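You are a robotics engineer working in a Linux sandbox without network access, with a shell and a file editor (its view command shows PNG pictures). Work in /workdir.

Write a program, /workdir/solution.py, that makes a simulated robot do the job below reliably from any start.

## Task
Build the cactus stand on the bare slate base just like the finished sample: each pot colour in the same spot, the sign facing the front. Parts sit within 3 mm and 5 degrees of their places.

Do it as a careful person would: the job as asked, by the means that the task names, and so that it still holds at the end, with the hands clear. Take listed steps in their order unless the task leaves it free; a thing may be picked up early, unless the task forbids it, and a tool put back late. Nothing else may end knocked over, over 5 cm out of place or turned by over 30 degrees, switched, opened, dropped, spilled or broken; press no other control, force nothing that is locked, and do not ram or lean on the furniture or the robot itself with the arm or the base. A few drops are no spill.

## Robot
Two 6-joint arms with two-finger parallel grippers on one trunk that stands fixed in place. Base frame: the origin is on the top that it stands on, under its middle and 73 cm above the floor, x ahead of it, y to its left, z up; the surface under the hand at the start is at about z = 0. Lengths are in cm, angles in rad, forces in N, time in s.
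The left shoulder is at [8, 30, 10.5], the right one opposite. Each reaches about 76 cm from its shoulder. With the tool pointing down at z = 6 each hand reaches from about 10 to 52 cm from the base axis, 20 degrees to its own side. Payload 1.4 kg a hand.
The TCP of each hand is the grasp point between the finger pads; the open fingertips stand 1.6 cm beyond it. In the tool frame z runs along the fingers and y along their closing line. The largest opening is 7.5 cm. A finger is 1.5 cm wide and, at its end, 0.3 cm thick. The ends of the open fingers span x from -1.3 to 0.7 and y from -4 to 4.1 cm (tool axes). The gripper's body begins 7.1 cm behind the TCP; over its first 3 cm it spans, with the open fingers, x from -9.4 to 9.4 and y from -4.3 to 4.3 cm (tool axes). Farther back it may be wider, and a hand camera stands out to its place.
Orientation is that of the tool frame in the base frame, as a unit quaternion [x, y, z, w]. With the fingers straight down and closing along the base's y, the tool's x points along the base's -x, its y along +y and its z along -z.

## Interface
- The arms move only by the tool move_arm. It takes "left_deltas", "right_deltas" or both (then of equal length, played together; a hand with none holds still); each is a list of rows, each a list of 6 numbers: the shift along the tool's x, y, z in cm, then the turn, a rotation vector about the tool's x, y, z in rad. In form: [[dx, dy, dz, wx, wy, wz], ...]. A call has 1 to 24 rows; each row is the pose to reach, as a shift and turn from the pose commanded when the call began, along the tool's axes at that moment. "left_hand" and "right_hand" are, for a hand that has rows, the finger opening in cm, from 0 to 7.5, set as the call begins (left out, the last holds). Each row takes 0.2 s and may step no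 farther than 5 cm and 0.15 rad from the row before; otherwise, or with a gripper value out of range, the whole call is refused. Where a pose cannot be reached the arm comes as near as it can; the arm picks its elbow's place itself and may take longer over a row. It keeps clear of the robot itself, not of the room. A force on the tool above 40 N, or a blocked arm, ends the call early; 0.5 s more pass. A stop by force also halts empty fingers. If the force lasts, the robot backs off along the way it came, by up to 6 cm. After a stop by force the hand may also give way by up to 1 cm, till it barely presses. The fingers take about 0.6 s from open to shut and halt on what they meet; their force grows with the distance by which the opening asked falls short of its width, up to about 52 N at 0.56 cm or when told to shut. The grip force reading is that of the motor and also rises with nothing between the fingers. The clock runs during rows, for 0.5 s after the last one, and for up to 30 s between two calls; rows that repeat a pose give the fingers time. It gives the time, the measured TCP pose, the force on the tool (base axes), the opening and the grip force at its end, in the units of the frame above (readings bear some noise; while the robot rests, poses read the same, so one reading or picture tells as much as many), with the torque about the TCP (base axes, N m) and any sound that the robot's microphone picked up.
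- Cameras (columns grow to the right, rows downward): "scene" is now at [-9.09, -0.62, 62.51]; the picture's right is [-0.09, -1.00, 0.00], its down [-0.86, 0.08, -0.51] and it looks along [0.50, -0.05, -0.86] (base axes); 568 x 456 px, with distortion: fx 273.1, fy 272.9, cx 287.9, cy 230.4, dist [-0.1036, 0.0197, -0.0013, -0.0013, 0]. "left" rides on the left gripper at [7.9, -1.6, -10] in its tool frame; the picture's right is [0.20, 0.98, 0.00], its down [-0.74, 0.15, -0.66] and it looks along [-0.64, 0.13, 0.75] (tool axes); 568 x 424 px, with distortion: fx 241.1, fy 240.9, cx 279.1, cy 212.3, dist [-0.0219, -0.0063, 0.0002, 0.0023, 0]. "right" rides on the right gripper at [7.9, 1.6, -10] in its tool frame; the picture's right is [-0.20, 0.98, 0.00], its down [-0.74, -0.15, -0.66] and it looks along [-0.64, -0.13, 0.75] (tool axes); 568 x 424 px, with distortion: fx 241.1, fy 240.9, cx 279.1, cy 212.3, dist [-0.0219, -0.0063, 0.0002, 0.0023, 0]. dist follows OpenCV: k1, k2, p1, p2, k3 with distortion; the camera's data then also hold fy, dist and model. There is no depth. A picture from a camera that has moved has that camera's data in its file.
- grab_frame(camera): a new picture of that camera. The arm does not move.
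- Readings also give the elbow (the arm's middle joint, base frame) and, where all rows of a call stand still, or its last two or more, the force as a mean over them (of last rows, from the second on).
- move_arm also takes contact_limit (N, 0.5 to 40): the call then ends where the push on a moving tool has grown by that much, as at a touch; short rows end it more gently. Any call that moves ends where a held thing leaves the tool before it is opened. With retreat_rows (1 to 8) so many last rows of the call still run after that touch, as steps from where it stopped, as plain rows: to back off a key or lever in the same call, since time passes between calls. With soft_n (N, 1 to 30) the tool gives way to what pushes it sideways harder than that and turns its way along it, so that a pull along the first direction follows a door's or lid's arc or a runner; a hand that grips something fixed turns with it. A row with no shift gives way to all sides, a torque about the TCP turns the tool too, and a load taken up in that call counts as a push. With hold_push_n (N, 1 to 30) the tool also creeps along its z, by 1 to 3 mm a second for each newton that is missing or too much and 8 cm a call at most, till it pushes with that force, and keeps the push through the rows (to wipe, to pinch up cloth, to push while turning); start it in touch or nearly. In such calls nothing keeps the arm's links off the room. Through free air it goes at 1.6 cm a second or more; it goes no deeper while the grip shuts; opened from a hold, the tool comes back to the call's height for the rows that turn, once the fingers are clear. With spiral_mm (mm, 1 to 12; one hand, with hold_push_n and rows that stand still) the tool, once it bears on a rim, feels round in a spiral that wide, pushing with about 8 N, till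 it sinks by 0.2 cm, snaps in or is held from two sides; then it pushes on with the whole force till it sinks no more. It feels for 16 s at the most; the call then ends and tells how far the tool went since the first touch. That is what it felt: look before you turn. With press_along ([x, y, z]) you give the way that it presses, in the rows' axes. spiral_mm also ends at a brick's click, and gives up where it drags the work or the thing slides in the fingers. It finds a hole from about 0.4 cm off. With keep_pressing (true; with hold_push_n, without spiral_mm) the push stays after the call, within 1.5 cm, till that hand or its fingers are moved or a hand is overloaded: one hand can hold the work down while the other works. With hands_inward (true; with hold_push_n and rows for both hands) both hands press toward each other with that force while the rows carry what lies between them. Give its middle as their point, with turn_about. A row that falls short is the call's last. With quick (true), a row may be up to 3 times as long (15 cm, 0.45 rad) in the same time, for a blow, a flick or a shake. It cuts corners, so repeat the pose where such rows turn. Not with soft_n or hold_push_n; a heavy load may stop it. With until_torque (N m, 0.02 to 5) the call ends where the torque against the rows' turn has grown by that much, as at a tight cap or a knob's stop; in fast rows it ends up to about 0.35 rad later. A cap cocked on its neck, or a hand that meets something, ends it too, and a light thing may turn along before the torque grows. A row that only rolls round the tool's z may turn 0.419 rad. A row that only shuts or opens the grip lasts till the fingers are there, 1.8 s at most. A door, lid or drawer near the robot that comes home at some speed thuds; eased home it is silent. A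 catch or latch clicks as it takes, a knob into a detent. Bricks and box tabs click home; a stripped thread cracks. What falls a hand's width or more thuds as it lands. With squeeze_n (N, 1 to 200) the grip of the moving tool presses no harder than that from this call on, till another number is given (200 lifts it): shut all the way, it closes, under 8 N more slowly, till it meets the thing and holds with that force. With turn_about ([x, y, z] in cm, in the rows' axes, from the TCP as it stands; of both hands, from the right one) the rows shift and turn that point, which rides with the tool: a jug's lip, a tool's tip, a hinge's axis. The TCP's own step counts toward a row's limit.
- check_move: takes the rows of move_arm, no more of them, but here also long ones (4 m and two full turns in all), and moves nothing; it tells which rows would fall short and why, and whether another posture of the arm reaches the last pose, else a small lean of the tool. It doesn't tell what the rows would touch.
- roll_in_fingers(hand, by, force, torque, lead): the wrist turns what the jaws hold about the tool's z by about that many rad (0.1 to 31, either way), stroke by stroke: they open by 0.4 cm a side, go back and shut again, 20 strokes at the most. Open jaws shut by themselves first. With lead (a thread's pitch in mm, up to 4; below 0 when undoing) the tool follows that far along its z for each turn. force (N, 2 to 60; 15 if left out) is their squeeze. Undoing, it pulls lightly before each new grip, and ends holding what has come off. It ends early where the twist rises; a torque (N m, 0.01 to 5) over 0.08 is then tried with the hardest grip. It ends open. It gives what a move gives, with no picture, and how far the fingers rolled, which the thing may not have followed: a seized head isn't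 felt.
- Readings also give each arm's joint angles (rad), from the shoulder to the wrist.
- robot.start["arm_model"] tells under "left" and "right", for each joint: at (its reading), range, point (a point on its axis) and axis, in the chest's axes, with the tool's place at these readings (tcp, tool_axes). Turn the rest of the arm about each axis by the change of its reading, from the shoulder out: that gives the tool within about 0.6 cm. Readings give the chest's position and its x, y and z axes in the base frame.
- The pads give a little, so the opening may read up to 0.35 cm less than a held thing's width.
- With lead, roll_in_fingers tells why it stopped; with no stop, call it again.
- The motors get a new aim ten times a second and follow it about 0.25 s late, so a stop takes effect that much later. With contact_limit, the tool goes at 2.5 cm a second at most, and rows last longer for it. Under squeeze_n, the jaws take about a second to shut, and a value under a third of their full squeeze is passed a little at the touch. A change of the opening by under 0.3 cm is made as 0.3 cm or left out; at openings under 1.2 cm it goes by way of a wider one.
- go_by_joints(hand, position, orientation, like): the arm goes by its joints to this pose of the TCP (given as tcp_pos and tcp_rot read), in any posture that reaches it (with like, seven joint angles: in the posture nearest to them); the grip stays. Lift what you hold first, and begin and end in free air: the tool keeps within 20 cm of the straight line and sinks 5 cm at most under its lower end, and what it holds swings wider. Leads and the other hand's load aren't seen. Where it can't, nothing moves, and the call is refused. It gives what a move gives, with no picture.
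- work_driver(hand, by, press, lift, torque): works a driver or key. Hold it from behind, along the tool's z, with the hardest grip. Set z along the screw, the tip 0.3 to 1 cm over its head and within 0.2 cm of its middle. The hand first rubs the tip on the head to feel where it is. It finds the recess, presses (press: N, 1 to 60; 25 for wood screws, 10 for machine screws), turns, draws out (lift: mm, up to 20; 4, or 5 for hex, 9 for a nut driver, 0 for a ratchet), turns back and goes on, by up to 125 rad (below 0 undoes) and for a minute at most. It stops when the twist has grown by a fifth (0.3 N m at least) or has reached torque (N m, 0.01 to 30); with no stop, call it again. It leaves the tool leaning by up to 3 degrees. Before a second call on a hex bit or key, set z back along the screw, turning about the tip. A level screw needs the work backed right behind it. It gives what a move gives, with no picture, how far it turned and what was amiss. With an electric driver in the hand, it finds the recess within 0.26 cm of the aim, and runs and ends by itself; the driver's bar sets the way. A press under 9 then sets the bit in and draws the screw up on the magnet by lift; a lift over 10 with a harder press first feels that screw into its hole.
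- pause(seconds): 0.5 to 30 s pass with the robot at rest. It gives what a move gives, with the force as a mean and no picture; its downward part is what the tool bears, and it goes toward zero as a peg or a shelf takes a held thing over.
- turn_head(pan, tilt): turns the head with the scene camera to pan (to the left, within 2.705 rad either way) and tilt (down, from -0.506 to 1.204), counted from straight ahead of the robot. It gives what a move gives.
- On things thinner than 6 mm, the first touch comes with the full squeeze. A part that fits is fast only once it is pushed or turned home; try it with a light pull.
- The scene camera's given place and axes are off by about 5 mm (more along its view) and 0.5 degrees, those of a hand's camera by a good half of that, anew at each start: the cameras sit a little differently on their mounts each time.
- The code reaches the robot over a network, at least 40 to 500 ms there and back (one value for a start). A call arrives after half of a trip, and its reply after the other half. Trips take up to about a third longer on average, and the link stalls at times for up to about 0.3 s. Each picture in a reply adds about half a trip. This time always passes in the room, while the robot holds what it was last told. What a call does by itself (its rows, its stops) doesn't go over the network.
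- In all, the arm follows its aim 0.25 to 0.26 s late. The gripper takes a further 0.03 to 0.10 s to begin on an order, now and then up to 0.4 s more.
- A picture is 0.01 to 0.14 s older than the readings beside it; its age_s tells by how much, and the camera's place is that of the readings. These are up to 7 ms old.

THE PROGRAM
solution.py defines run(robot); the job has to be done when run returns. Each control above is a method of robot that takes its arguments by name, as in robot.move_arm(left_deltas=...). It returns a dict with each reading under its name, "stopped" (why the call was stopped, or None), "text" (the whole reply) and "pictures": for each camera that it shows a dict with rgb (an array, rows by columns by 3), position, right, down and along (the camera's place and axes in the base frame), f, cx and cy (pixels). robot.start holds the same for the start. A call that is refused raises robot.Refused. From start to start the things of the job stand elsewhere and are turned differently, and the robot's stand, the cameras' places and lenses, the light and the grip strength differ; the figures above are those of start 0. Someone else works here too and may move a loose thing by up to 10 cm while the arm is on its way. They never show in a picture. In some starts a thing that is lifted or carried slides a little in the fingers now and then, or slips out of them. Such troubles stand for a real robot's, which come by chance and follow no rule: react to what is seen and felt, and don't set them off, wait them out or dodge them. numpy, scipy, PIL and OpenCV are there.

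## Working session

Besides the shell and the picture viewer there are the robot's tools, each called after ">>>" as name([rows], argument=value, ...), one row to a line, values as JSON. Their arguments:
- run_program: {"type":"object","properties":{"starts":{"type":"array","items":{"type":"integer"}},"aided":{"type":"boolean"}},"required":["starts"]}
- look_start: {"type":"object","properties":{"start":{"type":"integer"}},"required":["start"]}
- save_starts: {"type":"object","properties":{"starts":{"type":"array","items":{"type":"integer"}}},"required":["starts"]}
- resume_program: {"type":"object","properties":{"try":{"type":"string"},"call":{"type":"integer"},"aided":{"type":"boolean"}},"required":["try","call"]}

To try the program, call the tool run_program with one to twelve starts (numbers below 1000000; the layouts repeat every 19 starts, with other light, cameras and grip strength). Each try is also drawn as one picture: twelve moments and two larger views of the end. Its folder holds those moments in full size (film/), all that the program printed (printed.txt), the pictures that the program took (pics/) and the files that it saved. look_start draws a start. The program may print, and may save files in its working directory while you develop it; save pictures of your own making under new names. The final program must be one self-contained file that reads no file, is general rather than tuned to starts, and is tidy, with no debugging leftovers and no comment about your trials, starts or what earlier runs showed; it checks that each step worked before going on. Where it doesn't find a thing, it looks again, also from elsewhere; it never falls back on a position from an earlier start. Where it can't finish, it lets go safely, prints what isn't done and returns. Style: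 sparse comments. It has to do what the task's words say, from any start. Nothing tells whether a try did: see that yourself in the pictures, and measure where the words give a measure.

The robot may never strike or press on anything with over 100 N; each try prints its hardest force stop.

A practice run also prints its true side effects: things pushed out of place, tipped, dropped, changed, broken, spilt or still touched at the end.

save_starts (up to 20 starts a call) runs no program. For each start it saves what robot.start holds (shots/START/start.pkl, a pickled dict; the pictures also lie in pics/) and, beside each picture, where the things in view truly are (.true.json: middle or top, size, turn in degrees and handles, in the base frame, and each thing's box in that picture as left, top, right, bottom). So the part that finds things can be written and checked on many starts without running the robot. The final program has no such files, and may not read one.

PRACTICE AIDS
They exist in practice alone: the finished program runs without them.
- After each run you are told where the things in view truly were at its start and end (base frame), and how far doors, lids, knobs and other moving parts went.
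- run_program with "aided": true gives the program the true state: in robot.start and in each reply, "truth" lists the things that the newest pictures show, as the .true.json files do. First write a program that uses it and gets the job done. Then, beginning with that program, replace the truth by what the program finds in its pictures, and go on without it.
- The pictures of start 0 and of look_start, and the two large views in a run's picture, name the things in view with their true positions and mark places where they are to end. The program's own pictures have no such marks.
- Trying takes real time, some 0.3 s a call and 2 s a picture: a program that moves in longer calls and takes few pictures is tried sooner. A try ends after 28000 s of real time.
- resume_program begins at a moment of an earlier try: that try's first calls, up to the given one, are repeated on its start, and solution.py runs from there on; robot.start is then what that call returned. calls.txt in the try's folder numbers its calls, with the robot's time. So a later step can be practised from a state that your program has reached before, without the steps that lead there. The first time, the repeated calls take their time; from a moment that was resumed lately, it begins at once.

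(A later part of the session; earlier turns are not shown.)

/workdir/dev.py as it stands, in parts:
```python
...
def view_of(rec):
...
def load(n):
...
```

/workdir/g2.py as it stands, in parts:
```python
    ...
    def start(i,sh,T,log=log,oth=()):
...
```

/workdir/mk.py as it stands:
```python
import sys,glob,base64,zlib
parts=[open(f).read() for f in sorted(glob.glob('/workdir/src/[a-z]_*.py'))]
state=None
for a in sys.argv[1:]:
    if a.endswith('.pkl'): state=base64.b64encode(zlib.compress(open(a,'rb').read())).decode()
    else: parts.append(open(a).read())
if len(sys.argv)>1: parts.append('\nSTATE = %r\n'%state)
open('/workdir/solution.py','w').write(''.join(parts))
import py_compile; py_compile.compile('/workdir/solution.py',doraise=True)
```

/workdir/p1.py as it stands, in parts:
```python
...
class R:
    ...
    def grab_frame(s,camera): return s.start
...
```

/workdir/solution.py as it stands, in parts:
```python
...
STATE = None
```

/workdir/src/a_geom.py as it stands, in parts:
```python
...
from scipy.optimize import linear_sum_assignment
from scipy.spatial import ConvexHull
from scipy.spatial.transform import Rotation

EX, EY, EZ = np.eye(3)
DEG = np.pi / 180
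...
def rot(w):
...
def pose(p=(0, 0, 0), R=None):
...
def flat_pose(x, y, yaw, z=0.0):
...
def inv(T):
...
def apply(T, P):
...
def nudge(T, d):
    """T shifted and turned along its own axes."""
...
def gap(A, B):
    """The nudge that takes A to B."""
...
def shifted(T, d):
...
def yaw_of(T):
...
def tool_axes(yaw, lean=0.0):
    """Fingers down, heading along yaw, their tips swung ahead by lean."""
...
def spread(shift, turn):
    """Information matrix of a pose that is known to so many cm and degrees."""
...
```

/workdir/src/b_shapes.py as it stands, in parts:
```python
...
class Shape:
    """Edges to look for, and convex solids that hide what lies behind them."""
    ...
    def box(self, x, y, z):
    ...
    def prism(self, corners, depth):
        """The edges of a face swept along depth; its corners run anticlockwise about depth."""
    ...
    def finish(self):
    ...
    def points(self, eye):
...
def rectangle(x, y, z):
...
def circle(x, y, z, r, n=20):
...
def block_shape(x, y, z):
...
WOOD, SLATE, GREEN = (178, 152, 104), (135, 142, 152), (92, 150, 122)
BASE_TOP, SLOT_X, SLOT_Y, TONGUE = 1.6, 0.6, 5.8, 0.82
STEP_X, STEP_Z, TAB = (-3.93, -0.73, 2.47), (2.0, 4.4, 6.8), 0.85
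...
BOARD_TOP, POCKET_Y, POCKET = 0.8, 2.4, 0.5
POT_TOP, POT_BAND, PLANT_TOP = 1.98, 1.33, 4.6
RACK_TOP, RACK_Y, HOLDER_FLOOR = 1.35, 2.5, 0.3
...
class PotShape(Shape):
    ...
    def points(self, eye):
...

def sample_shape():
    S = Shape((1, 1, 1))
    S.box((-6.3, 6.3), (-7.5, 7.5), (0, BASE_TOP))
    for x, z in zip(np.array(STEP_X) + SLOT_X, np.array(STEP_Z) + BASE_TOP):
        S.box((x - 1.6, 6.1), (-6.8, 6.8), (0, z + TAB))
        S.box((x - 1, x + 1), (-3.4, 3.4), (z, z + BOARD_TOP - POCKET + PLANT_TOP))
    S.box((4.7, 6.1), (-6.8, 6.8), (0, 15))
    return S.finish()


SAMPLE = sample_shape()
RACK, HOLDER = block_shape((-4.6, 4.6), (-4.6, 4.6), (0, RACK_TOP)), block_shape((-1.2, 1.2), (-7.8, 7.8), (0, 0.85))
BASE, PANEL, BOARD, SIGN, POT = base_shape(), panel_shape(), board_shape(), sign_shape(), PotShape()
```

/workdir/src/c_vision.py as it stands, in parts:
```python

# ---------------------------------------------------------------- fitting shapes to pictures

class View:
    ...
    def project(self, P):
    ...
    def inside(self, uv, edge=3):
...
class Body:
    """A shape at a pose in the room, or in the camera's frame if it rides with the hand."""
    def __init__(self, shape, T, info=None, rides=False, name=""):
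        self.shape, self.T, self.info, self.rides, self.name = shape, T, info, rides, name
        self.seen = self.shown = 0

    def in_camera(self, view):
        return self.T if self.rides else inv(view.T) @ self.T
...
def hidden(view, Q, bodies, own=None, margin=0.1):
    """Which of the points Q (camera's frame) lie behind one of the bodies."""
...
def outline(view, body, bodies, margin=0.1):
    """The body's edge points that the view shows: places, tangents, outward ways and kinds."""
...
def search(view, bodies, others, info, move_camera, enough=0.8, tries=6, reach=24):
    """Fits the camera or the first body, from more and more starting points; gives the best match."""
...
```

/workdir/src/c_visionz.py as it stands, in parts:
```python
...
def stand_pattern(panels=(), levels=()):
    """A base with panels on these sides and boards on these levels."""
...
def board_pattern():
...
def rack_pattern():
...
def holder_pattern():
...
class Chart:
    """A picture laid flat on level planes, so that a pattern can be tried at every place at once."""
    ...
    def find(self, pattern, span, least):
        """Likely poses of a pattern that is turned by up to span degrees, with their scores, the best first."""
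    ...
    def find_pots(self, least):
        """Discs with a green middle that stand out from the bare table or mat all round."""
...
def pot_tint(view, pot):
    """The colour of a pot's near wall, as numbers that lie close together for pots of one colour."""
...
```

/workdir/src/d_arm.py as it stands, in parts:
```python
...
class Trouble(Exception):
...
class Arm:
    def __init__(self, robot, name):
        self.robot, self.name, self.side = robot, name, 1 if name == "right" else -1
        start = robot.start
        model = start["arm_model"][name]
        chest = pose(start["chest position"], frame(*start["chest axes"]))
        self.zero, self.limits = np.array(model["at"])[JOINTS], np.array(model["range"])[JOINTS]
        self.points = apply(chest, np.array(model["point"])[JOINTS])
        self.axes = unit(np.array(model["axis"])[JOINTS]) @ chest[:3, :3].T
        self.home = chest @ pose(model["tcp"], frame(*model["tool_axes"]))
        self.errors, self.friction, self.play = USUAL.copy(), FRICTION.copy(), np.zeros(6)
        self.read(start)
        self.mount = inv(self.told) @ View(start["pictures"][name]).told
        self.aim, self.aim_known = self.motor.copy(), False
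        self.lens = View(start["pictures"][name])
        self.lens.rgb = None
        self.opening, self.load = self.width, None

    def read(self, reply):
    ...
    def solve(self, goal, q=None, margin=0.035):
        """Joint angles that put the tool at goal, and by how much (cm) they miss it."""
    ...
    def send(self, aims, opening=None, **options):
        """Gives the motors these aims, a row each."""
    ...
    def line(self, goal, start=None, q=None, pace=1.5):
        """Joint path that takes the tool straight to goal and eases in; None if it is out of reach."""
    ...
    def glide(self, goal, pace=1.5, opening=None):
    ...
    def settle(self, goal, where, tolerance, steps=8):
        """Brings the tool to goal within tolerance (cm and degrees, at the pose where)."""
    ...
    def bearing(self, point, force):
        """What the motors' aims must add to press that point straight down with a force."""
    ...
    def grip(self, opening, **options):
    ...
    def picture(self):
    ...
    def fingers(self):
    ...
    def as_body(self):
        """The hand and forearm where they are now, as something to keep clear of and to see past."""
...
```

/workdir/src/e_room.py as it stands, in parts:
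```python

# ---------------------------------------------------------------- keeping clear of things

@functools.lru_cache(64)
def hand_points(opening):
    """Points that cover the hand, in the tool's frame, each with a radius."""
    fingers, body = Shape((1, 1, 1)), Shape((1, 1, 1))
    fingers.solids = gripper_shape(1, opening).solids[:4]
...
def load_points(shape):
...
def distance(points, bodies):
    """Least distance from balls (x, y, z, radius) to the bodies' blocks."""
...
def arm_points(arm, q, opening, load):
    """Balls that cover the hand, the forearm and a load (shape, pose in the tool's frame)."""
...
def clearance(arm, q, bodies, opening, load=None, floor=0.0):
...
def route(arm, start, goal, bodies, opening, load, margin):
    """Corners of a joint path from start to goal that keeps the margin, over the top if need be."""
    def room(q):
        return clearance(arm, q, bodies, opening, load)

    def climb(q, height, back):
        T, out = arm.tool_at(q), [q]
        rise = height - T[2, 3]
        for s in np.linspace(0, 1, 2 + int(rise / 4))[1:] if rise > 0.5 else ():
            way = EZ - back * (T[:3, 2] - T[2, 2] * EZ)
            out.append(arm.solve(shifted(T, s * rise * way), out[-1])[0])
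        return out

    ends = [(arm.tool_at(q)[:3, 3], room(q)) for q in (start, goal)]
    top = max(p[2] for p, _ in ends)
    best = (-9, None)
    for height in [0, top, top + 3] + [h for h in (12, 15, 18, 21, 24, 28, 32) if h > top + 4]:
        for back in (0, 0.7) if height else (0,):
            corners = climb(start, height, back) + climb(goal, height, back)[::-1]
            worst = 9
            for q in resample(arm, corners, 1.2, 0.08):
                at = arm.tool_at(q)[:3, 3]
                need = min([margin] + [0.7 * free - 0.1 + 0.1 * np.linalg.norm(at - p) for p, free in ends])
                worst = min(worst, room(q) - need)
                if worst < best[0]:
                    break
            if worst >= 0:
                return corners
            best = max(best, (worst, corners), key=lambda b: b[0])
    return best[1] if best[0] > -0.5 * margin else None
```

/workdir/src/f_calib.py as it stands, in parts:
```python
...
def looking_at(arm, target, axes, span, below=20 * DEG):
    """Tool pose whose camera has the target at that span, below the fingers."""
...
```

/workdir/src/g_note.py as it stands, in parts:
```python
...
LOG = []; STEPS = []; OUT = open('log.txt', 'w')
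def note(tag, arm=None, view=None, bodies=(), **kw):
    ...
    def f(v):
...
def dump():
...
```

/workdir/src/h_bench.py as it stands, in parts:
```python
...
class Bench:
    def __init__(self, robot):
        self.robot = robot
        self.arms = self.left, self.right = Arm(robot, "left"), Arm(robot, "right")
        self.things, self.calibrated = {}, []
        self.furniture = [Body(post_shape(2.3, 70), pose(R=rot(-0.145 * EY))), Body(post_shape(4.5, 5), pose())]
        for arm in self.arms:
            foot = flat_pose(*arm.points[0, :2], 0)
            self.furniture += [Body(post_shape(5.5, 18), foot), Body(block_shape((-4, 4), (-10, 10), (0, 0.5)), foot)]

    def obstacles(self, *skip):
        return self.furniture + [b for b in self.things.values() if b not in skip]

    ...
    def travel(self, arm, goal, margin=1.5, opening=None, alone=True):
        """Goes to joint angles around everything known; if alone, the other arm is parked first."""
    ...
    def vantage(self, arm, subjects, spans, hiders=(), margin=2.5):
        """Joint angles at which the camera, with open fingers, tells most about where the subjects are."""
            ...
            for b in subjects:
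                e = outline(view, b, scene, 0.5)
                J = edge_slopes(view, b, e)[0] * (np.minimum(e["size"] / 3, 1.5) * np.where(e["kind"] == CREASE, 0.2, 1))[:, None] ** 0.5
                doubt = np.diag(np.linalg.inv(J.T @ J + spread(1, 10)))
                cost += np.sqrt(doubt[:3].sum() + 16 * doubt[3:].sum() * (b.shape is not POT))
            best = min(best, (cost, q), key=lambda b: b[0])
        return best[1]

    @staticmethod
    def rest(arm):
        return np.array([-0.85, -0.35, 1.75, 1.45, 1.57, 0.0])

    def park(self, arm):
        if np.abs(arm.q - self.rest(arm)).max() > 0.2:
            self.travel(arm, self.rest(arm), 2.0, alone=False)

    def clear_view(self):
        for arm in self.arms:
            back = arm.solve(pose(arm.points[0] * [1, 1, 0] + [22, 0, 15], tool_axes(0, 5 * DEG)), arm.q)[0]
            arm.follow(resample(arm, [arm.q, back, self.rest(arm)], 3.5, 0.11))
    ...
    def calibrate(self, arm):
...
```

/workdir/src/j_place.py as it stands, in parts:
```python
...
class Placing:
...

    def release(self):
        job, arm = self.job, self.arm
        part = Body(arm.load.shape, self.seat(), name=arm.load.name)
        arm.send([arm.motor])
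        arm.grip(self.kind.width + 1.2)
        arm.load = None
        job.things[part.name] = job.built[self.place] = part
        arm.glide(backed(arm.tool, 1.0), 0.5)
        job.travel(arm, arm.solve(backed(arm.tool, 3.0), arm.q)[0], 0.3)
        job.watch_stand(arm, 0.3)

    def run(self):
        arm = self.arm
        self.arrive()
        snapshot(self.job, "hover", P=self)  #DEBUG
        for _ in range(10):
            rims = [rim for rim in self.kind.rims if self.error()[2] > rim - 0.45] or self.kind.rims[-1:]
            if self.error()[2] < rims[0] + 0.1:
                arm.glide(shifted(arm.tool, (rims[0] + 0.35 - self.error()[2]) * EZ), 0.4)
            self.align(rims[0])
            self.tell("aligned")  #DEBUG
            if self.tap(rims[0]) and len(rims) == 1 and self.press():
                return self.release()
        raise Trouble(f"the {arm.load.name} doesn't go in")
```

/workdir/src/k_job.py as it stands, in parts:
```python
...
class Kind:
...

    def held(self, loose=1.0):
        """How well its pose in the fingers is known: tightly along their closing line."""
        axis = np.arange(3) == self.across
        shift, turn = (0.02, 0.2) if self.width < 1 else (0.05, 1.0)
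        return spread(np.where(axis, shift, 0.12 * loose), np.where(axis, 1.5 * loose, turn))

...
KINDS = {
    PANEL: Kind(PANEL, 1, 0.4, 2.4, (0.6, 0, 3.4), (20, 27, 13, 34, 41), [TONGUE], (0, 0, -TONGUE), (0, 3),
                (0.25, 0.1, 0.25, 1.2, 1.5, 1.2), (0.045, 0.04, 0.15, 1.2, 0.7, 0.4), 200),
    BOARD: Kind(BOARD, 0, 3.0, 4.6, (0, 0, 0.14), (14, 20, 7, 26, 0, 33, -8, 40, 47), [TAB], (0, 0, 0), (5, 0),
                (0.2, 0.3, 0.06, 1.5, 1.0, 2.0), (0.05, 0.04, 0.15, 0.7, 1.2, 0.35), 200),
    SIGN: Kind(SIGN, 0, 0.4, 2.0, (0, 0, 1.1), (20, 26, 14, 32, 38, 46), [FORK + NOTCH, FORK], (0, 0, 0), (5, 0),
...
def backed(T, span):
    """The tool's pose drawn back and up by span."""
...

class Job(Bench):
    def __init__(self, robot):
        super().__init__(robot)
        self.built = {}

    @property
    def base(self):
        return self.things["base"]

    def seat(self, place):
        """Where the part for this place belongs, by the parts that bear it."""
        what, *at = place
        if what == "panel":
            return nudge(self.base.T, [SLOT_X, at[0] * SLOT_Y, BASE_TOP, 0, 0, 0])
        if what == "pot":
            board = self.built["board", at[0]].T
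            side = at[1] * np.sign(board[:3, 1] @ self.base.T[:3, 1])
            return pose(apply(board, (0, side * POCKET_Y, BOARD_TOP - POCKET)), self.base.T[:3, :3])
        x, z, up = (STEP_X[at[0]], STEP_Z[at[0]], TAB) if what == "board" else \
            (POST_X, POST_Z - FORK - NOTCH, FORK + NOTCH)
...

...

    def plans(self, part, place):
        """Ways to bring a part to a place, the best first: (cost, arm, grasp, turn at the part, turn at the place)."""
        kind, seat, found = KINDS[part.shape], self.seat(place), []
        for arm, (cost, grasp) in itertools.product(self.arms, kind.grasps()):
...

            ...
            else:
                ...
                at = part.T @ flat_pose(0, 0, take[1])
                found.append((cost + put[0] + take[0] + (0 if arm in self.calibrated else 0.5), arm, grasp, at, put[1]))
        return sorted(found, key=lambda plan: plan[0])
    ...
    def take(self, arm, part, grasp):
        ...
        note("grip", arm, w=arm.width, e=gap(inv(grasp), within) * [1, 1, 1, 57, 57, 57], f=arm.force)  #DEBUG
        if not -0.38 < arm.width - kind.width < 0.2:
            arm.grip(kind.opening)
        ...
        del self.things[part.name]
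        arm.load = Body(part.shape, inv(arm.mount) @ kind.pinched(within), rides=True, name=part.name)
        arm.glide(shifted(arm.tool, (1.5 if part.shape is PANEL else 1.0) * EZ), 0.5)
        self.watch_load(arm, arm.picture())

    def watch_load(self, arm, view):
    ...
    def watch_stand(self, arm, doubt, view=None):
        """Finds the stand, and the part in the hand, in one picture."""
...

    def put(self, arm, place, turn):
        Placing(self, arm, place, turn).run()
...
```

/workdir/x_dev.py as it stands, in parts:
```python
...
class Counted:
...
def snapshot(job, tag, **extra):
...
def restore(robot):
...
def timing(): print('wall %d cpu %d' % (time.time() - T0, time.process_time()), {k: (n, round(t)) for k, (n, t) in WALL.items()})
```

```bash
cd /workdir && python - <<'E'
s=open('src/b_shapes.py').read()
a=s.index("def sample_shape():"); b=s.index("SAMPLE = sample_shape()")
s=s[:a]+'''def sample_shape():
    S = Shape(GREEN)
    S.box((-6.3, 6.3), (-7.5, 7.5), (0, BASE_TOP))
    for x, z in zip(np.array(STEP_X) + SLOT_X, np.array(STEP_Z) + BASE_TOP):
        S.prism(rectangle((x - 1.5, x + 1.5), (-6.8, 6.8), z + 0.3), (BOARD_TOP - 0.3) * EZ)
        S.box((x - 1.5, 6.1), (-6.8, 6.8), (0, z + BOARD_TOP))
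        for y in (POCKET_Y, -POCKET_Y):
            S.box((x - 1, x + 1), (y - 1, y + 1), (z, z + BOARD_TOP - POCKET + PLANT_TOP))
    S.box((4.7, 6.1), (-6.8, 6.8), (0, 15))
    return S.finish()


'''+s[b:]
open('src/b_shapes.py','w').write(s)

s=open('src/c_vision.py').read()
s=s.replace("        self.seen = self.shown = 0\n","        self.seen = self.shown = 0\n        self.tint = None\n")
open('src/c_vision.py','w').write(s)

s=open('src/e_room.py').read()
s=s.replace('''    def room(q):
        return clearance(arm, q, bodies, opening, load)
''','''    def room(q):
        return clearance(arm, q, bodies, opening, load)

    def lowest(q):
        balls = arm_points(arm, q, opening, load)
        return (balls[:, 2] - balls[:, 3]).min()
''')
s=s.replace("room(q)) for q in (start, goal)]\n    top = max(p[2] for p, _ in ends)","room(q), lowest(q)) for q in (start, goal)]\n    top = max(end[0][2] for end in ends)")
s=s.replace("for p, free in ends])\n                worst = min(worst, room(q) - need)","for p, free, _ in ends])\n                high = min([OVERHEAD] + [low - 1 + 0.7 * np.linalg.norm((at - p)[:2]) for p, _, low in ends])\n                worst = min(worst, room(q) - need, lowest(q) - high)")
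s=s.replace("(12, 15, 18, 21, 24, 28, 32) if h > top + 4]","(9, 12, 15, 18, 21, 24, 28, 32) if h > top + 4]")
s=s.replace("keeping clear of things\n\n","keeping clear of things\n\nOVERHEAD = 7.0\n\n\n")
open('src/e_room.py','w').write(s)

s=open('src/h_bench.py').read()
s=s.replace("self.things, self.calibrated = {}, []","self.things, self.built, self.calibrated = {}, {}, []")
s=s.replace('''    def obstacles(self''','''    @property
    def base(self):
        return self.things["base"]

    def loose(self, shape):
        return [b for b in self.things.values() if b.shape is shape and b not in self.built.values()]

    def obstacles(self''')
open('src/h_bench.py','w').write(s)
E
cat > src/i_survey.py <<'E'


# ---------------------------------------------------------------- finding the parts and reading the sample

POT_PLACES = [("pot", level, side) for level in (2, 1, 0) for side in (1, -1)]
PLACES = [("panel", 1), ("panel", -1), ("board", 0), ("board", 1), ("board", 2)] + POT_PLACES + [("sign",)]


def pocket(stand, place):
    _, level, side = place
    return nudge(stand, [SLOT_X + STEP_X[level], side * POCKET_Y, BASE_TOP + STEP_Z[level] + BOARD_TOP - POCKET, 0, 0, 0])


def apart(A, B):
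    return np.linalg.norm(A[:2, 3] - B[:2, 3])


class Survey(Bench):
    def __init__(self, robot):
        super().__init__(robot)
        self.count, self.wanted, self.empty = 0, {}, []

    def add(self, name, shape, T):
        if shape in (PANEL, BOARD, POT):
            self.count += 1
            name = f"{name} {self.count}"
        body = self.things[name] = Body(shape, T, name=name)
        return body

    def due(self, what):
        return [place for place in PLACES if place[0] == what and place not in self.built]

    def overviews(self):
        """Pictures of the table from more and more places."""
        for arm in self.arms:
            self.park(arm)
        for pan, tilt in ((-0.15, 0.95), (-0.45, 0.85), (0.2, 1.05)):
            self.robot.turn_head(pan=pan, tilt=tilt)
            yield View(self.robot.grab_frame(camera="scene")["pictures"]["scene"]), []
        for arm, turn in itertools.product(self.calibrated, (0, 40, 75)):
            axes = tool_axes(arm.side * turn * DEG, 30 * DEG)
            self.travel(arm, arm.solve(pose(arm.points[0] * [1, 1, 0] + 22 * rot(EZ * arm.side * turn * DEG)[:, 0] + 27 * EZ, axes))[0], 2.5, 7.5)
            yield arm.picture(), [arm.fingers()]

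    def covered(self, view, T, bodies, height):
        p = apply(T, [(0, 0, height)])
        return hidden(view, apply(inv(view.T), p), bodies)[0] or distance(np.c_[p, 0.8], [b for b in bodies if not b.rides]) < 0

    def chart_fixtures(self, chart):
        if "rack" not in self.things:
            for _, T in chart.find(rack_pattern(), 40, 0.58)[:1]:
                self.add("rack", RACK, T)
                self.furniture.append(Body(block_shape((5.5, 30), (14, 60), (0, 45)), T))
                for y in (RACK_Y, -RACK_Y):
                    self.add("panel", PANEL, nudge(T, [0, y, RACK_TOP, 0, 0, 0]))
        if "holder" not in self.things:
            for _, T in chart.find(holder_pattern(), 40, 0.62)[:1]:
                self.add("holder", HOLDER, T)
                self.add("sign", SIGN, shifted(T, HOLDER_FLOOR * EZ))

    def chart_base(self, chart):
        panels, levels = ([place[1] for place in self.built if place[0] == what] for what in ("panel", "board"))
        for score, T in chart.find(stand_pattern(panels, levels), 60, 0.45 if self.built else 0.68):
            if "base" not in self.things:
                self.add("base", BASE, T)
            elif apart(T, self.base.T) > 13 or "sample" in self.things and apart(T, self.things["sample"].T) < 6:
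                continue
            elif apart(T, self.base.T) > 1.5 or abs(yaw_of(inv(T) @ self.base.T)) > 6 * DEG:
                shift = T @ inv(self.base.T)
                for b in [self.base, *self.built.values()]:
                    b.T = shift @ b.T
            else:
                return
            if not self.built:
                search(chart.view, [self.base], (), spread([0.3, 0.3, 0.01], [0.01, 0.01, 2]), False, 0.6, 0)
                self.base.info = None
            return

    def chart_loose(self, view, hiders, name, shape, found, count):
        """Takes the best finds as the loose parts of a kind; what was known of one that hasn't moved is kept."""
        hiders = hiders + [arm.as_body() for arm in self.arms if not hiders]
        old = self.loose(shape)
        kept = [b for b in old if not view.inside(view.project(b.T[:3, 3]), 10) or self.covered(view, b.T, hiders, 1)]
        for b in old:
            if b not in kept:
                del self.things[b.name]
        for _, T in found:
            others = hiders + self.obstacles()
            if len(kept) < count and not self.covered(view, T, others, 2.2 if shape is POT else BOARD_TOP) \
                    and all(s is not shape or apart(T, E) > 1.5 for s, E in self.empty):
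                same = [b for b in old if b not in kept and apart(b.T, T) < 1.5 and
                        (shape is POT or abs(np.sin(yaw_of(inv(T) @ b.T))) < 0.15)]
                kept.append(same[0] if same else self.add(name, shape, T))
                self.things[kept[-1].name] = kept[-1]

    def chart_sample(self, chart):
        known = [b for b in self.things.values() if b.shape not in (SAMPLE, POT)]
        for _, T in chart.find(stand_pattern((1, -1), (0, 1, 2)), 60, 0.42):
            if distance(np.c_[apply(T, circle(0, 0, 0.5, 4, 8)), np.ones(8)], known) > 0:
                if "sample" not in self.things or apart(T, self.things["sample"].T) > 2:
                    self.add("sample", SAMPLE, T)
                return

    def survey(self, *needs):
        """Looks over the table until the needed things are there: names, or shapes that places are due for."""
        for view, hiders in self.overviews():
            chart, boards = Chart(view), len(self.due("board")) - self.holding(BOARD)
            self.chart_fixtures(chart)
            self.chart_base(chart)
            found = chart.find(board_pattern(), 90, 0.42)
            self.chart_loose(view, hiders, "board", BOARD, [f for f in found if f[0] > 0.49], boards)
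            self.chart_sample(chart)
            self.chart_loose(view, hiders, "board", BOARD, found, boards)
            pots = len(self.due("pot")) - self.holding(POT)
            self.chart_loose(view, hiders, "pot", POT, chart.find_pots(0.45), pots and pots + 3)
            note("survey", None, view, [b for b in self.things.values()], things=[(b.name, *b.T[:2, 3].round(1).tolist(), round(yaw_of(b.T) / DEG)) for b in self.things.values()])  #DEBUG
            missing = [name for name in needs if name not in self.things]
            missing += ["a board"] * (len(self.loose(BOARD)) < boards) + ["a pot"] * (len(self.loose(POT)) < pots)
            if not missing:
                return
        raise Trouble(f"{' and '.join(missing)} can't be found")

    def holding(self, shape):
        return sum(bool(arm.load) and arm.load.shape is shape for arm in self.arms)

    def nearest_arms(self, T):
        return sorted(self.arms, key=lambda arm: np.linalg.norm(T[:2, 3] - arm.points[0, :2]))

    def face(self, stand, skip=0):
        """Puts a hand's camera before a stand, and gives that arm."""
        found = []
        for arm, turn, lean, span in itertools.product(self.calibrated, (0, 15, -15, 30, -30), (30, 22, 38), (26, 31)):
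            axes = tool_axes(yaw_of(stand) + turn * DEG, lean * DEG)
            q, off = arm.solve(looking_at(arm, apply(stand, 7.5 * EZ), axes, span, 22 * DEG), margin=0.08)
            if off < 1 and clearance(arm, q, self.obstacles(), 7.5, floor=4) > 3:
                found.append((abs(turn) / 15 + abs(lean - 30) / 8 + span / 4 + abs(q[0]), arm, q))
        if not found:
            raise Trouble("no hand can look at the stand from the front")
        _, arm, q = sorted(found, key=lambda f: f[0])[min(3 * skip, len(found) - 1)]
        self.travel(arm, q, 2.5, 7.5)
        return arm

    def read_sample(self):
        """Notes which colour of pot stands in each place."""
        for attempt in range(4):
            sample = self.things["sample"]
            arm = self.face(sample.T, attempt)
            view, before = arm.picture(), sample.T
            score = search(view, [sample], [arm.fingers()], spread([1, 1, 0.3], [0.7, 0.7, 3.5]), False, 0.8, 8, 32)
            sample.info = None
            pots = [Body(POT, pocket(sample.T, place), name="pot") for place in POT_PLACES]
            tints = np.array([pot_tint(view, pot) for pot in pots])
            note("sample", arm, view, [sample] + pots, score=score, d=gap(before, sample.T), tints=tints)  #DEBUG
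            if score > 0.6 and pdist(tints).min() > 0.2:
                self.wanted = dict(zip(POT_PLACES, tints))
                return
            sample.T = before
            self.survey("sample")
        raise Trouble("the sample can't be read")

    def inspect_pots(self):
        """Looks closely at what may be pots, for their colours, until there are enough."""
        for _ in range(12):
            known = [b for b in self.loose(POT) if b.tint is not None]
            pending = [b for b in self.loose(POT) if b.tint is None]
            if len(known) >= len(self.due("pot")) - self.holding(POT):
                for b in pending:
                    del self.things[b.name]
                return
            if not pending:
                self.survey()
                continue
            group = [b for b in pending[:6 - len(known)] if apart(b.T, pending[0].T) < 11] or pending[:1]
            for arm in self.nearest_arms(pending[0].T):
                q = self.vantage(arm, group, (20, 25))
                if q is not None:
                    self.travel(arm, q, 2.0, 7.5)
                    self.inspect(arm, pending)
                    break
            if pending[0].tint is None:
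                self.empty.append((POT, self.things.pop(pending[0].name).T))
        raise Trouble("not all pots can be found")

    def inspect(self, arm, pots):
        view = arm.picture()
        for pot in pots:
            before, others = pot.T, [arm.fingers()] + [b for b in self.things.values() if b is not pot]
            near = np.linalg.norm(pot.in_camera(view)[:3, 3]) < 33
            if near and len(outline(view, pot, others, 0.5)["P"]) > 0.85 * len(POT.points(inv(pot.in_camera(view))[:3, 3])[0]):
                score = search(view, [pot], others, spread([0.6, 0.6, 0.1], [0.1, 0.1, 0.01]), False, 0.8, 4, 20)
                note("inspect " + pot.name, arm, view, [pot], score=score, d=gap(before, pot.T)[:3], tint=pot_tint(view, pot))  #DEBUG
                pot.info = None
                if score > 0.68 and all(apart(pot.T, b.T) > 1.8 for b in self.loose(POT) if b.tint is not None):
                    pot.tint = pot_tint(view, pot)
                else:
                    pot.T = before

    def pot_for(self, place):
        """The loose pot that matches the sample's pot in that place."""
        self.inspect_pots()
        places, pots = self.due("pot"), self.loose(POT)
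        rows, columns = linear_sum_assignment(cdist([self.wanted[p] for p in places], [b.tint for b in pots]) ** 2)
        return pots[columns[list(rows).index(places.index(place))]]
E
python - <<'E'
s=open('/workdir/src/a_geom.py').read()
s=s.replace("from scipy.spatial.transform","from scipy.spatial.distance import cdist, pdist\nfrom scipy.spatial.transform")
open('/workdir/src/a_geom.py','w').write(s)
s=open('/workdir/src/k_job.py').read()
a=s.index("class Job(Bench):"); b=s.index("    def seat(self, place)")
s=s[:a]+"class Job(Survey):\n"+s[b:]
open('/workdir/src/k_job.py','w').write(s)
E
cat > e9.py <<'E'


def run(robot):
    B = Job(Counted(robot))
    try:
        B.clear_view(); B.survey("base", "rack", "holder", "sample")
        for A in B.arms: B.calibrate(A)
        B.read_sample(); B.inspect_pots()
        print([(p[1:], B.pot_for(p).T[:2, 3].round(1).tolist()) for p in POT_PLACES])
        snapshot(B, 'ready')
    except Trouble as e:
        print('TROUBLE', e)
    finally:
        dump(); timing()
E
python mk.py x_dev.py e9.py && python - <<'E'
exec(open('/workdir/dev.py').read())
for s in (19,23,26,28):
    L=load('024_start%d'%s); st=pickle.load(open(f'shots/{s%19}/start.pkl','rb'))
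    class R: start=st
    B=Job(R())
    for a in B.arms: a.motor=B.rest(a)
    B.overviews=lambda: iter([(view_of(L[0]),[])])
    t=time.time(); B.survey("base", "rack", "holder", "sample"); print(s,round(time.time()-t,1),LOG[-1]['kw']['things'])
E
```

```text
Traceback (most recent call last):
  File "<stdin>", line 8, in <module>
  File "/workdir/src/i_survey.py", line 121, in survey
    raise Trouble(f"{' and '.join(missing)} can't be found")
Trouble: a board can't be found
```

```bash
cd /workdir && cat > s3.py <<'E'
exec(open('/workdir/dev.py').read())
for s in map(int,sys.argv[1:]):
    L=load('024_start%d'%s); st=pickle.load(open(f'shots/{s%19}/start.pkl','rb'))
    class R: start=st
    B=Job(R())
    for a in B.arms: a.motor=B.rest(a)
    B.overviews=lambda: iter([(view_of(L[0]),[])])
    t=time.time()
    try: B.survey("base", "rack", "holder", "sample")
    except Trouble as e: print(e)
    print(s,round(time.time()-t,1),' '.join('%s(%d,%d)'%(n[:3],x,y) for n,x,y,_ in LOG[-1]['kw']['things']))
E
python s3.py 19 23
```

```text
a board can't be found
19 1.4 rac(44,7) pan(44,9) pan(44,4) hol(41,-7) sig(41,-7) bas(25,-10) sam(55,-28) boa(8,-7) pot(19,-23) pot(28,-26) pot(37,-18) pot(36,-27) pot(15,-17) pot(30,-31) pot(21,-38) pot(26,-45) pot(25,-40)
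a board and a pot can't be found
23 1.3 rac(44,11) pan(44,14) pan(44,9) hol(41,-3) sig(41,-3) bas(29,-6) sam(48,-32)
```

```bash
cd /workdir && python - <<'E'
s=open('src/i_survey.py').read()
s=s.replace('''    def covered(self, view, T, bodies, height):
        p = apply(T, [(0, 0, height)])
        return hidden(view, apply(inv(view.T), p), bodies)[0] or distance(np.c_[p, 0.8], [b for b in bodies if not b.rides]) < 0
''','''    @staticmethod
    def covered(view, point, bodies):
        return not view.inside(view.project(point), 8) or hidden(view, apply(inv(view.T), [point]), bodies)[0]
''')
s=s.replace("kept = [b for b in old if not view.inside(view.project(b.T[:3, 3]), 10) or self.covered(view, b.T, hiders, 1)]","kept = [b for b in old if self.covered(view, b.T[:3, 3] + EZ, hiders + [o for o in self.things.values() if o not in old])]")
s=s.replace('''            others = hiders + self.obstacles()
            if len(kept) < count and not self.covered(view, T, others, 2.2 if shape is POT else BOARD_TOP) \\
                    and all(s is not shape or apart(T, E) > 1.5 for s, E in self.empty):''','''            top = T[:3, 3] + (POT_TOP if shape is POT else BOARD_TOP) * EZ
            if len(kept) < count and not self.covered(view, top, hiders + list(self.things.values())) \\
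                    and distance(np.r_[T[:3, 3], 0.8][None], self.obstacles()) > 0 \\
                    and all(s is not shape or apart(T, E) > 1.5 for s, E in self.empty):''')
open('src/i_survey.py','w').write(s)
E
python s3.py 19 20 21 22 23 24 25 26 27 28; python mk.py x_dev.py e9.py
```

```text
19 1.4 rac(44,7) pan(44,9) pan(44,4) hol(41,-7) sig(41,-7) bas(25,-10) sam(55,-28) boa(8,-7) boa(26,5) boa(35,7) pot(19,-23) pot(28,-26) pot(37,-18) pot(36,-27) pot(15,-17) pot(30,-31) pot(21,-38) pot(40,39) pot(26,-45)
20 1.3 rac(43,7) pan(43,9) pan(43,4) hol(41,-7) sig(41,-7) bas(27,-10) sam(55,-27) boa(12,6) boa(24,11) boa(31,10) pot(41,-21) pot(32,-24) pot(20,-22) pot(40,-31) pot(16,-24) pot(20,-31) pot(21,-38) pot(28,39) pot(40,39)
21 2.0 rac(43,7) pan(43,10) pan(43,5) hol(41,-6) sig(41,-6) bas(31,-8) sam(56,-26) boa(13,-11) boa(18,9) boa(34,9) pot(22,-20) pot(15,-27) pot(39,-23) pot(45,-23) pot(26,-24) pot(26,-29) pot(20,-37) pot(25,-44) pot(24,-38)
22 2.0 rac(45,7) pan(45,10) pan(45,5) hol(42,-6) sig(42,-6) bas(29,-8) sam(58,-22) boa(9,10) boa(14,-14) boa(29,5) pot(24,-27) pot(24,-21) pot(38,-23) pot(33,-20) pot(16,-25) pot(26,-31) pot(21,-37) pot(26,-44) pot(26,-38)
23 2.0 rac(44,11) pan(44,14) pan(44,9) hol(41,-3) sig(41,-3) bas(29,-6) sam(48,-32) boa(15,-3) boa(28,16) boa(35,11) pot(18,-22) pot(40,-15) pot(27,-28) pot(47,-16) pot(33,-20) pot(18,-16) pot(21,-35) pot(26,-42) pot(25,-35)
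24 1.6 rac(44,7) pan(44,10) pan(44,5) hol(41,-6) sig(41,-6) bas(29,-10) sam(48,-26) boa(24,6) boa(9,-6) boa(34,6) pot(35,-27) pot(36,-21) pot(30,-21) pot(13,-20) pot(18,-16) pot(22,-29) pot(21,-37) pot(25,-37)
25 1.7 rac(44,7) pan(44,10) pan(44,5) hol(41,-7) sig(41,-7) bas(31,-8) sam(45,-34) boa(9,8) boa(13,-8) boa(43,14) pot(29,-25) pot(24,-23) pot(35,-23) pot(20,-14) pot(28,-33) pot(16,-20) pot(39,35)
26 1.8 rac(45,7) pan(45,9) pan(45,4) hol(42,-7) sig(42,-7) bas(31,-8) sam(49,-35) boa(24,12) boa(14,6) boa(45,14) pot(34,-22) pot(26,-26) pot(41,-22) pot(26,-31) pot(18,-23) pot(14,-16) pot(41,34) pot(22,-38) pot(41,39)
27 1.8 rac(43,11) pan(43,14) pan(43,9) hol(41,-2) sig(41,-2) bas(30,-6) sam(51,-22) boa(13,13) boa(29,10) boa(17,-6) pot(23,-16) pot(37,-19) pot(12,-20) pot(28,-17) pot(23,-21) pot(36,-25) pot(21,-33) pot(26,-40) pot(25,-34)
28 1.7 rac(44,7) pan(43,10) pan(44,5) hol(41,-7) sig(41,-7) bas(29,-7) sam(49,-31) boa(24,11) boa(14,-14) boa(13,10) pot(20,-22) pot(19,-31) pot(36,-23) pot(27,-18) pot(28,-34) pot(21,-37) pot(26,-45) pot(26,-39) pot(37,-27)
```

```bash
cd /workdir && python - <<'E'
s=open('src/k_job.py').read()
a=s.index("    def put(self, arm, place, turn):")
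s=s[:a]+'''    def lower(self, arm, T):
        """Sets the part in the hand down at a pose on the table."""
        def goal(rise):
            return shifted(T @ inv(arm.mount @ arm.load.T), rise * EZ)

        self.travel(arm, arm.solve(goal(2.0))[0], 1.0)
        self.watch_load(arm, arm.picture())
        arm.glide(goal(0.5), 0.6)
        arm.settle(goal(0.35), T, (0.4, 0.4, 0.2, 1.5, 1.5, 5), 3)
        arm.send([q + arm.bearing(T[:3, 3], 1.5) for q in arm.line(goal(0), pace=0.2) or [arm.q]])
        self.let_go(arm, T)

    def let_go(self, arm, T):
        part = self.things[arm.load.name] = Body(arm.load.shape, T, name=arm.load.name)
        part.tint = arm.load.tint
        arm.send([arm.motor])
        arm.grip(KINDS[part.shape].width + 1.2)
        arm.load = None
        arm.glide(backed(arm.tool, 1.0), 0.5)
        self.travel(arm, arm.solve(backed(arm.tool, 3.0), arm.q)[0], 0.3)
        return part

    def relay(self, part, place):
        """Moves a part to a spot from which it can be brought to its place."""
        kind, start = KINDS[part.shape], part.T
        points = load_points(part.shape)
        spots = [flat_pose(x, y, yaw) for x in np.arange(16, 40, 3.0) for y in np.arange(-36, 18, 3.0)
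                 for yaw in ((0,) if part.shape is POT else (0, 0.7, -0.7))]
        spots = [T for T in spots if self.workplace.find_simplex(apply(T, points)[:, :2]).min() >= 0 and
                 distance(np.c_[apply(T, points), np.zeros(len(points))], self.obstacles(part)) > 2.5]
        for T in sorted(spots, key=lambda T: apart(T, start) + apart(T, self.base.T) - T[0, 3])[:16:2]:
            part.T = T
            onward = self.plans(part, self.seat(place))
            part.T = start
            plans = onward and onward[0][0] < 4 and self.plans(part, T)
            if plans:
                _, arm, grasp, part.T, turn = plans[0]
                self.take(arm, part, grasp)
                return self.lower(arm, T @ flat_pose(0, 0, turn))
        raise Trouble(f"no way to take the {part.name}")

    def candidates(self, place):
        """The parts that would do for a place, in the order to try them."""
        def effort(board):
            return min([plan[0] for plan in self.plans(board, self.seat(("board", 2)))], default=99)

        if place[0] == "pot":
            return [self.pot_for(place)]
        if place[0] == "board":
            boards = self.loose(BOARD)
            return sorted(boards, key=effort, reverse=True) if len(boards) > 1 else boards
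        return sorted(self.loose(PANEL if place[0] == "panel" else SIGN), key=lambda b: -b.T[1, 3])

    def fetch(self, place):
        """Takes a part for the place; gives the arm, and the turn that the part is to have there."""
        for _ in range(3):
            parts = self.candidates(place)
            if not parts:
                raise Trouble(f"no {place[0]} can be found")
            for part in parts:
                for cost, arm, grasp, part.T, turn in self.plans(part, self.seat(place))[:1]:
                    note(f"plan {place} {part.name}", arm, cost=cost, lean=np.arccos(-grasp[2, 2]) / DEG, turn=turn / DEG)  #DEBUG
                    if cost < 6 or part.shape not in (POT, BOARD):
                        self.take(arm, part, grasp)
                        return arm, turn
            self.relay(parts[0], place)
        raise Trouble(f"no way to bring a {place[0]}")

    def recover(self):
        """Frees the hands after a step that failed, and looks over the table again."""
        for arm in self.arms:
            if arm.load and not KINDS[arm.load.shape].fills(arm.width):
                arm.load = None
            if arm.load and arm.load.shape in (POT, BOARD):
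                self.lower(arm, arm.taken)
        self.survey("base")

    def fill(self, place):
        arm = turn = None
        for attempt in range(5):
            try:
                if attempt:
                    self.recover()
                if not (arm and arm.load):
                    arm, turn = self.fetch(place)
                return Placing(self, arm, place, turn).run()
            except Trouble as trouble:
                note(f"TROUBLE {trouble}")  #DEBUG
                snapshot(self, "trouble")  #DEBUG
                print(f"{place[0]}: {trouble}")
        raise Trouble(f"the {place[0]} couldn't be put in its place")

    def prepare(self):
        self.clear_view()
        self.survey("base", "rack", "holder", "sample")
        for arm in (self.left, self.right):
            self.calibrate(arm)
        self.read_sample()
        self.inspect_pots()
        corners = np.vstack([apply(b.T, b.shape.corners)[:, :2] for b in self.things.values()])
        self.workplace = Delaunay(corners)

    def build(self):
        for place in PLACES:
            if place not in self.built:
                snapshot(self, "_".join(map(str, place)))  #DEBUG
                self.fill(place)
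'''
s=s.replace('''    def plans(self, part, place):
        """Ways to bring a part to a place, the best first: (cost, arm, grasp, turn at the part, turn at the place)."""
        kind, seat, found = KINDS[part.shape], self.seat(place), []''','''    def plans(self, part, seat):
        """Ways to bring a part to a seat, the best first: (cost, arm, grasp, pose to take it at, turn at the seat)."""
        kind, found = KINDS[part.shape], []''')
s=s.replace("cost + put[0] + take[0] + (0 if arm in self.calibrated else 0.5), arm","cost + put[0] + take[0], arm")
s=s.replace("if not -0.38 < arm.width - kind.width < 0.2:","if not kind.fills(arm.width):")
s=s.replace('''    def held(self, loose=1.0):''','''    def fills(self, opening):
        return -0.25 < opening - self.width < 0.2

    def held(self, loose=1.0):''')
s=s.replace("rides=True, name=part.name)\n        arm.glide","rides=True, name=part.name)\n        arm.load.tint, arm.taken = part.tint, part.T\n        arm.glide")
open('src/k_job.py','w').write(s)
s=open('src/a_geom.py').read()
s=s.replace("import ConvexHull","import ConvexHull, Delaunay"); open('src/a_geom.py','w').write(s)
s=open('src/d_arm.py').read()
s=s.replace("self.opening, self.load = self.width, None","self.opening, self.load, self.taken = self.width, None, None"); open('src/d_arm.py','w').write(s)
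s=open('src/j_place.py').read()
a=s.index("    def release(self):"); b=s.index("    def run(self):")
s=s[:a]+'''    def release(self):
        job, arm = self.job, self.arm
        part = job.built[self.place] = job.let_go(arm, self.seat())
        view = arm.picture()
        job.watch_stand(arm, 0.3, view)
        seen = Body(part.shape, part.T.copy(), name=part.name)
        others = [arm.fingers()] + [b for b in job.things.values() if b is not part]
        score = search(view, [seen], others, spread(0.15, [2, 2, 0.01 if part.shape is POT else 1]), False, 0.75, 2, 14)
        note("placed " + part.name, arm, view, [seen], score=score, d=gap(part.T, seen.T) * [1, 1, 1, 57, 57, 57], n=seen.shown)  #DEBUG

'''+s[b:]
open('src/j_place.py','w').write(s)
E
cat > e10.py <<'E'


def run(robot):
    B, ex = restore(robot) if STATE else (Job(Counted(robot)), {})
    try:
        if not STATE: B.prepare()
        if 'P' in ex: ex['P'].run()
        B.build()
        for A in B.arms: B.park(A)
    except Trouble as e:
        print('TROUBLE', e)
    finally:
        dump(); timing()
E
grep -n "def let_go" -A12 src/k_job.py | head -3; python mk.py x_dev.py e10.py
```

```text
226:    def let_go(self, arm, T):
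227-        part = self.things[arm.load.name] = Body(arm.load.shape, T, name=arm.load.name)
228-        part.tint = arm.load.tint
```

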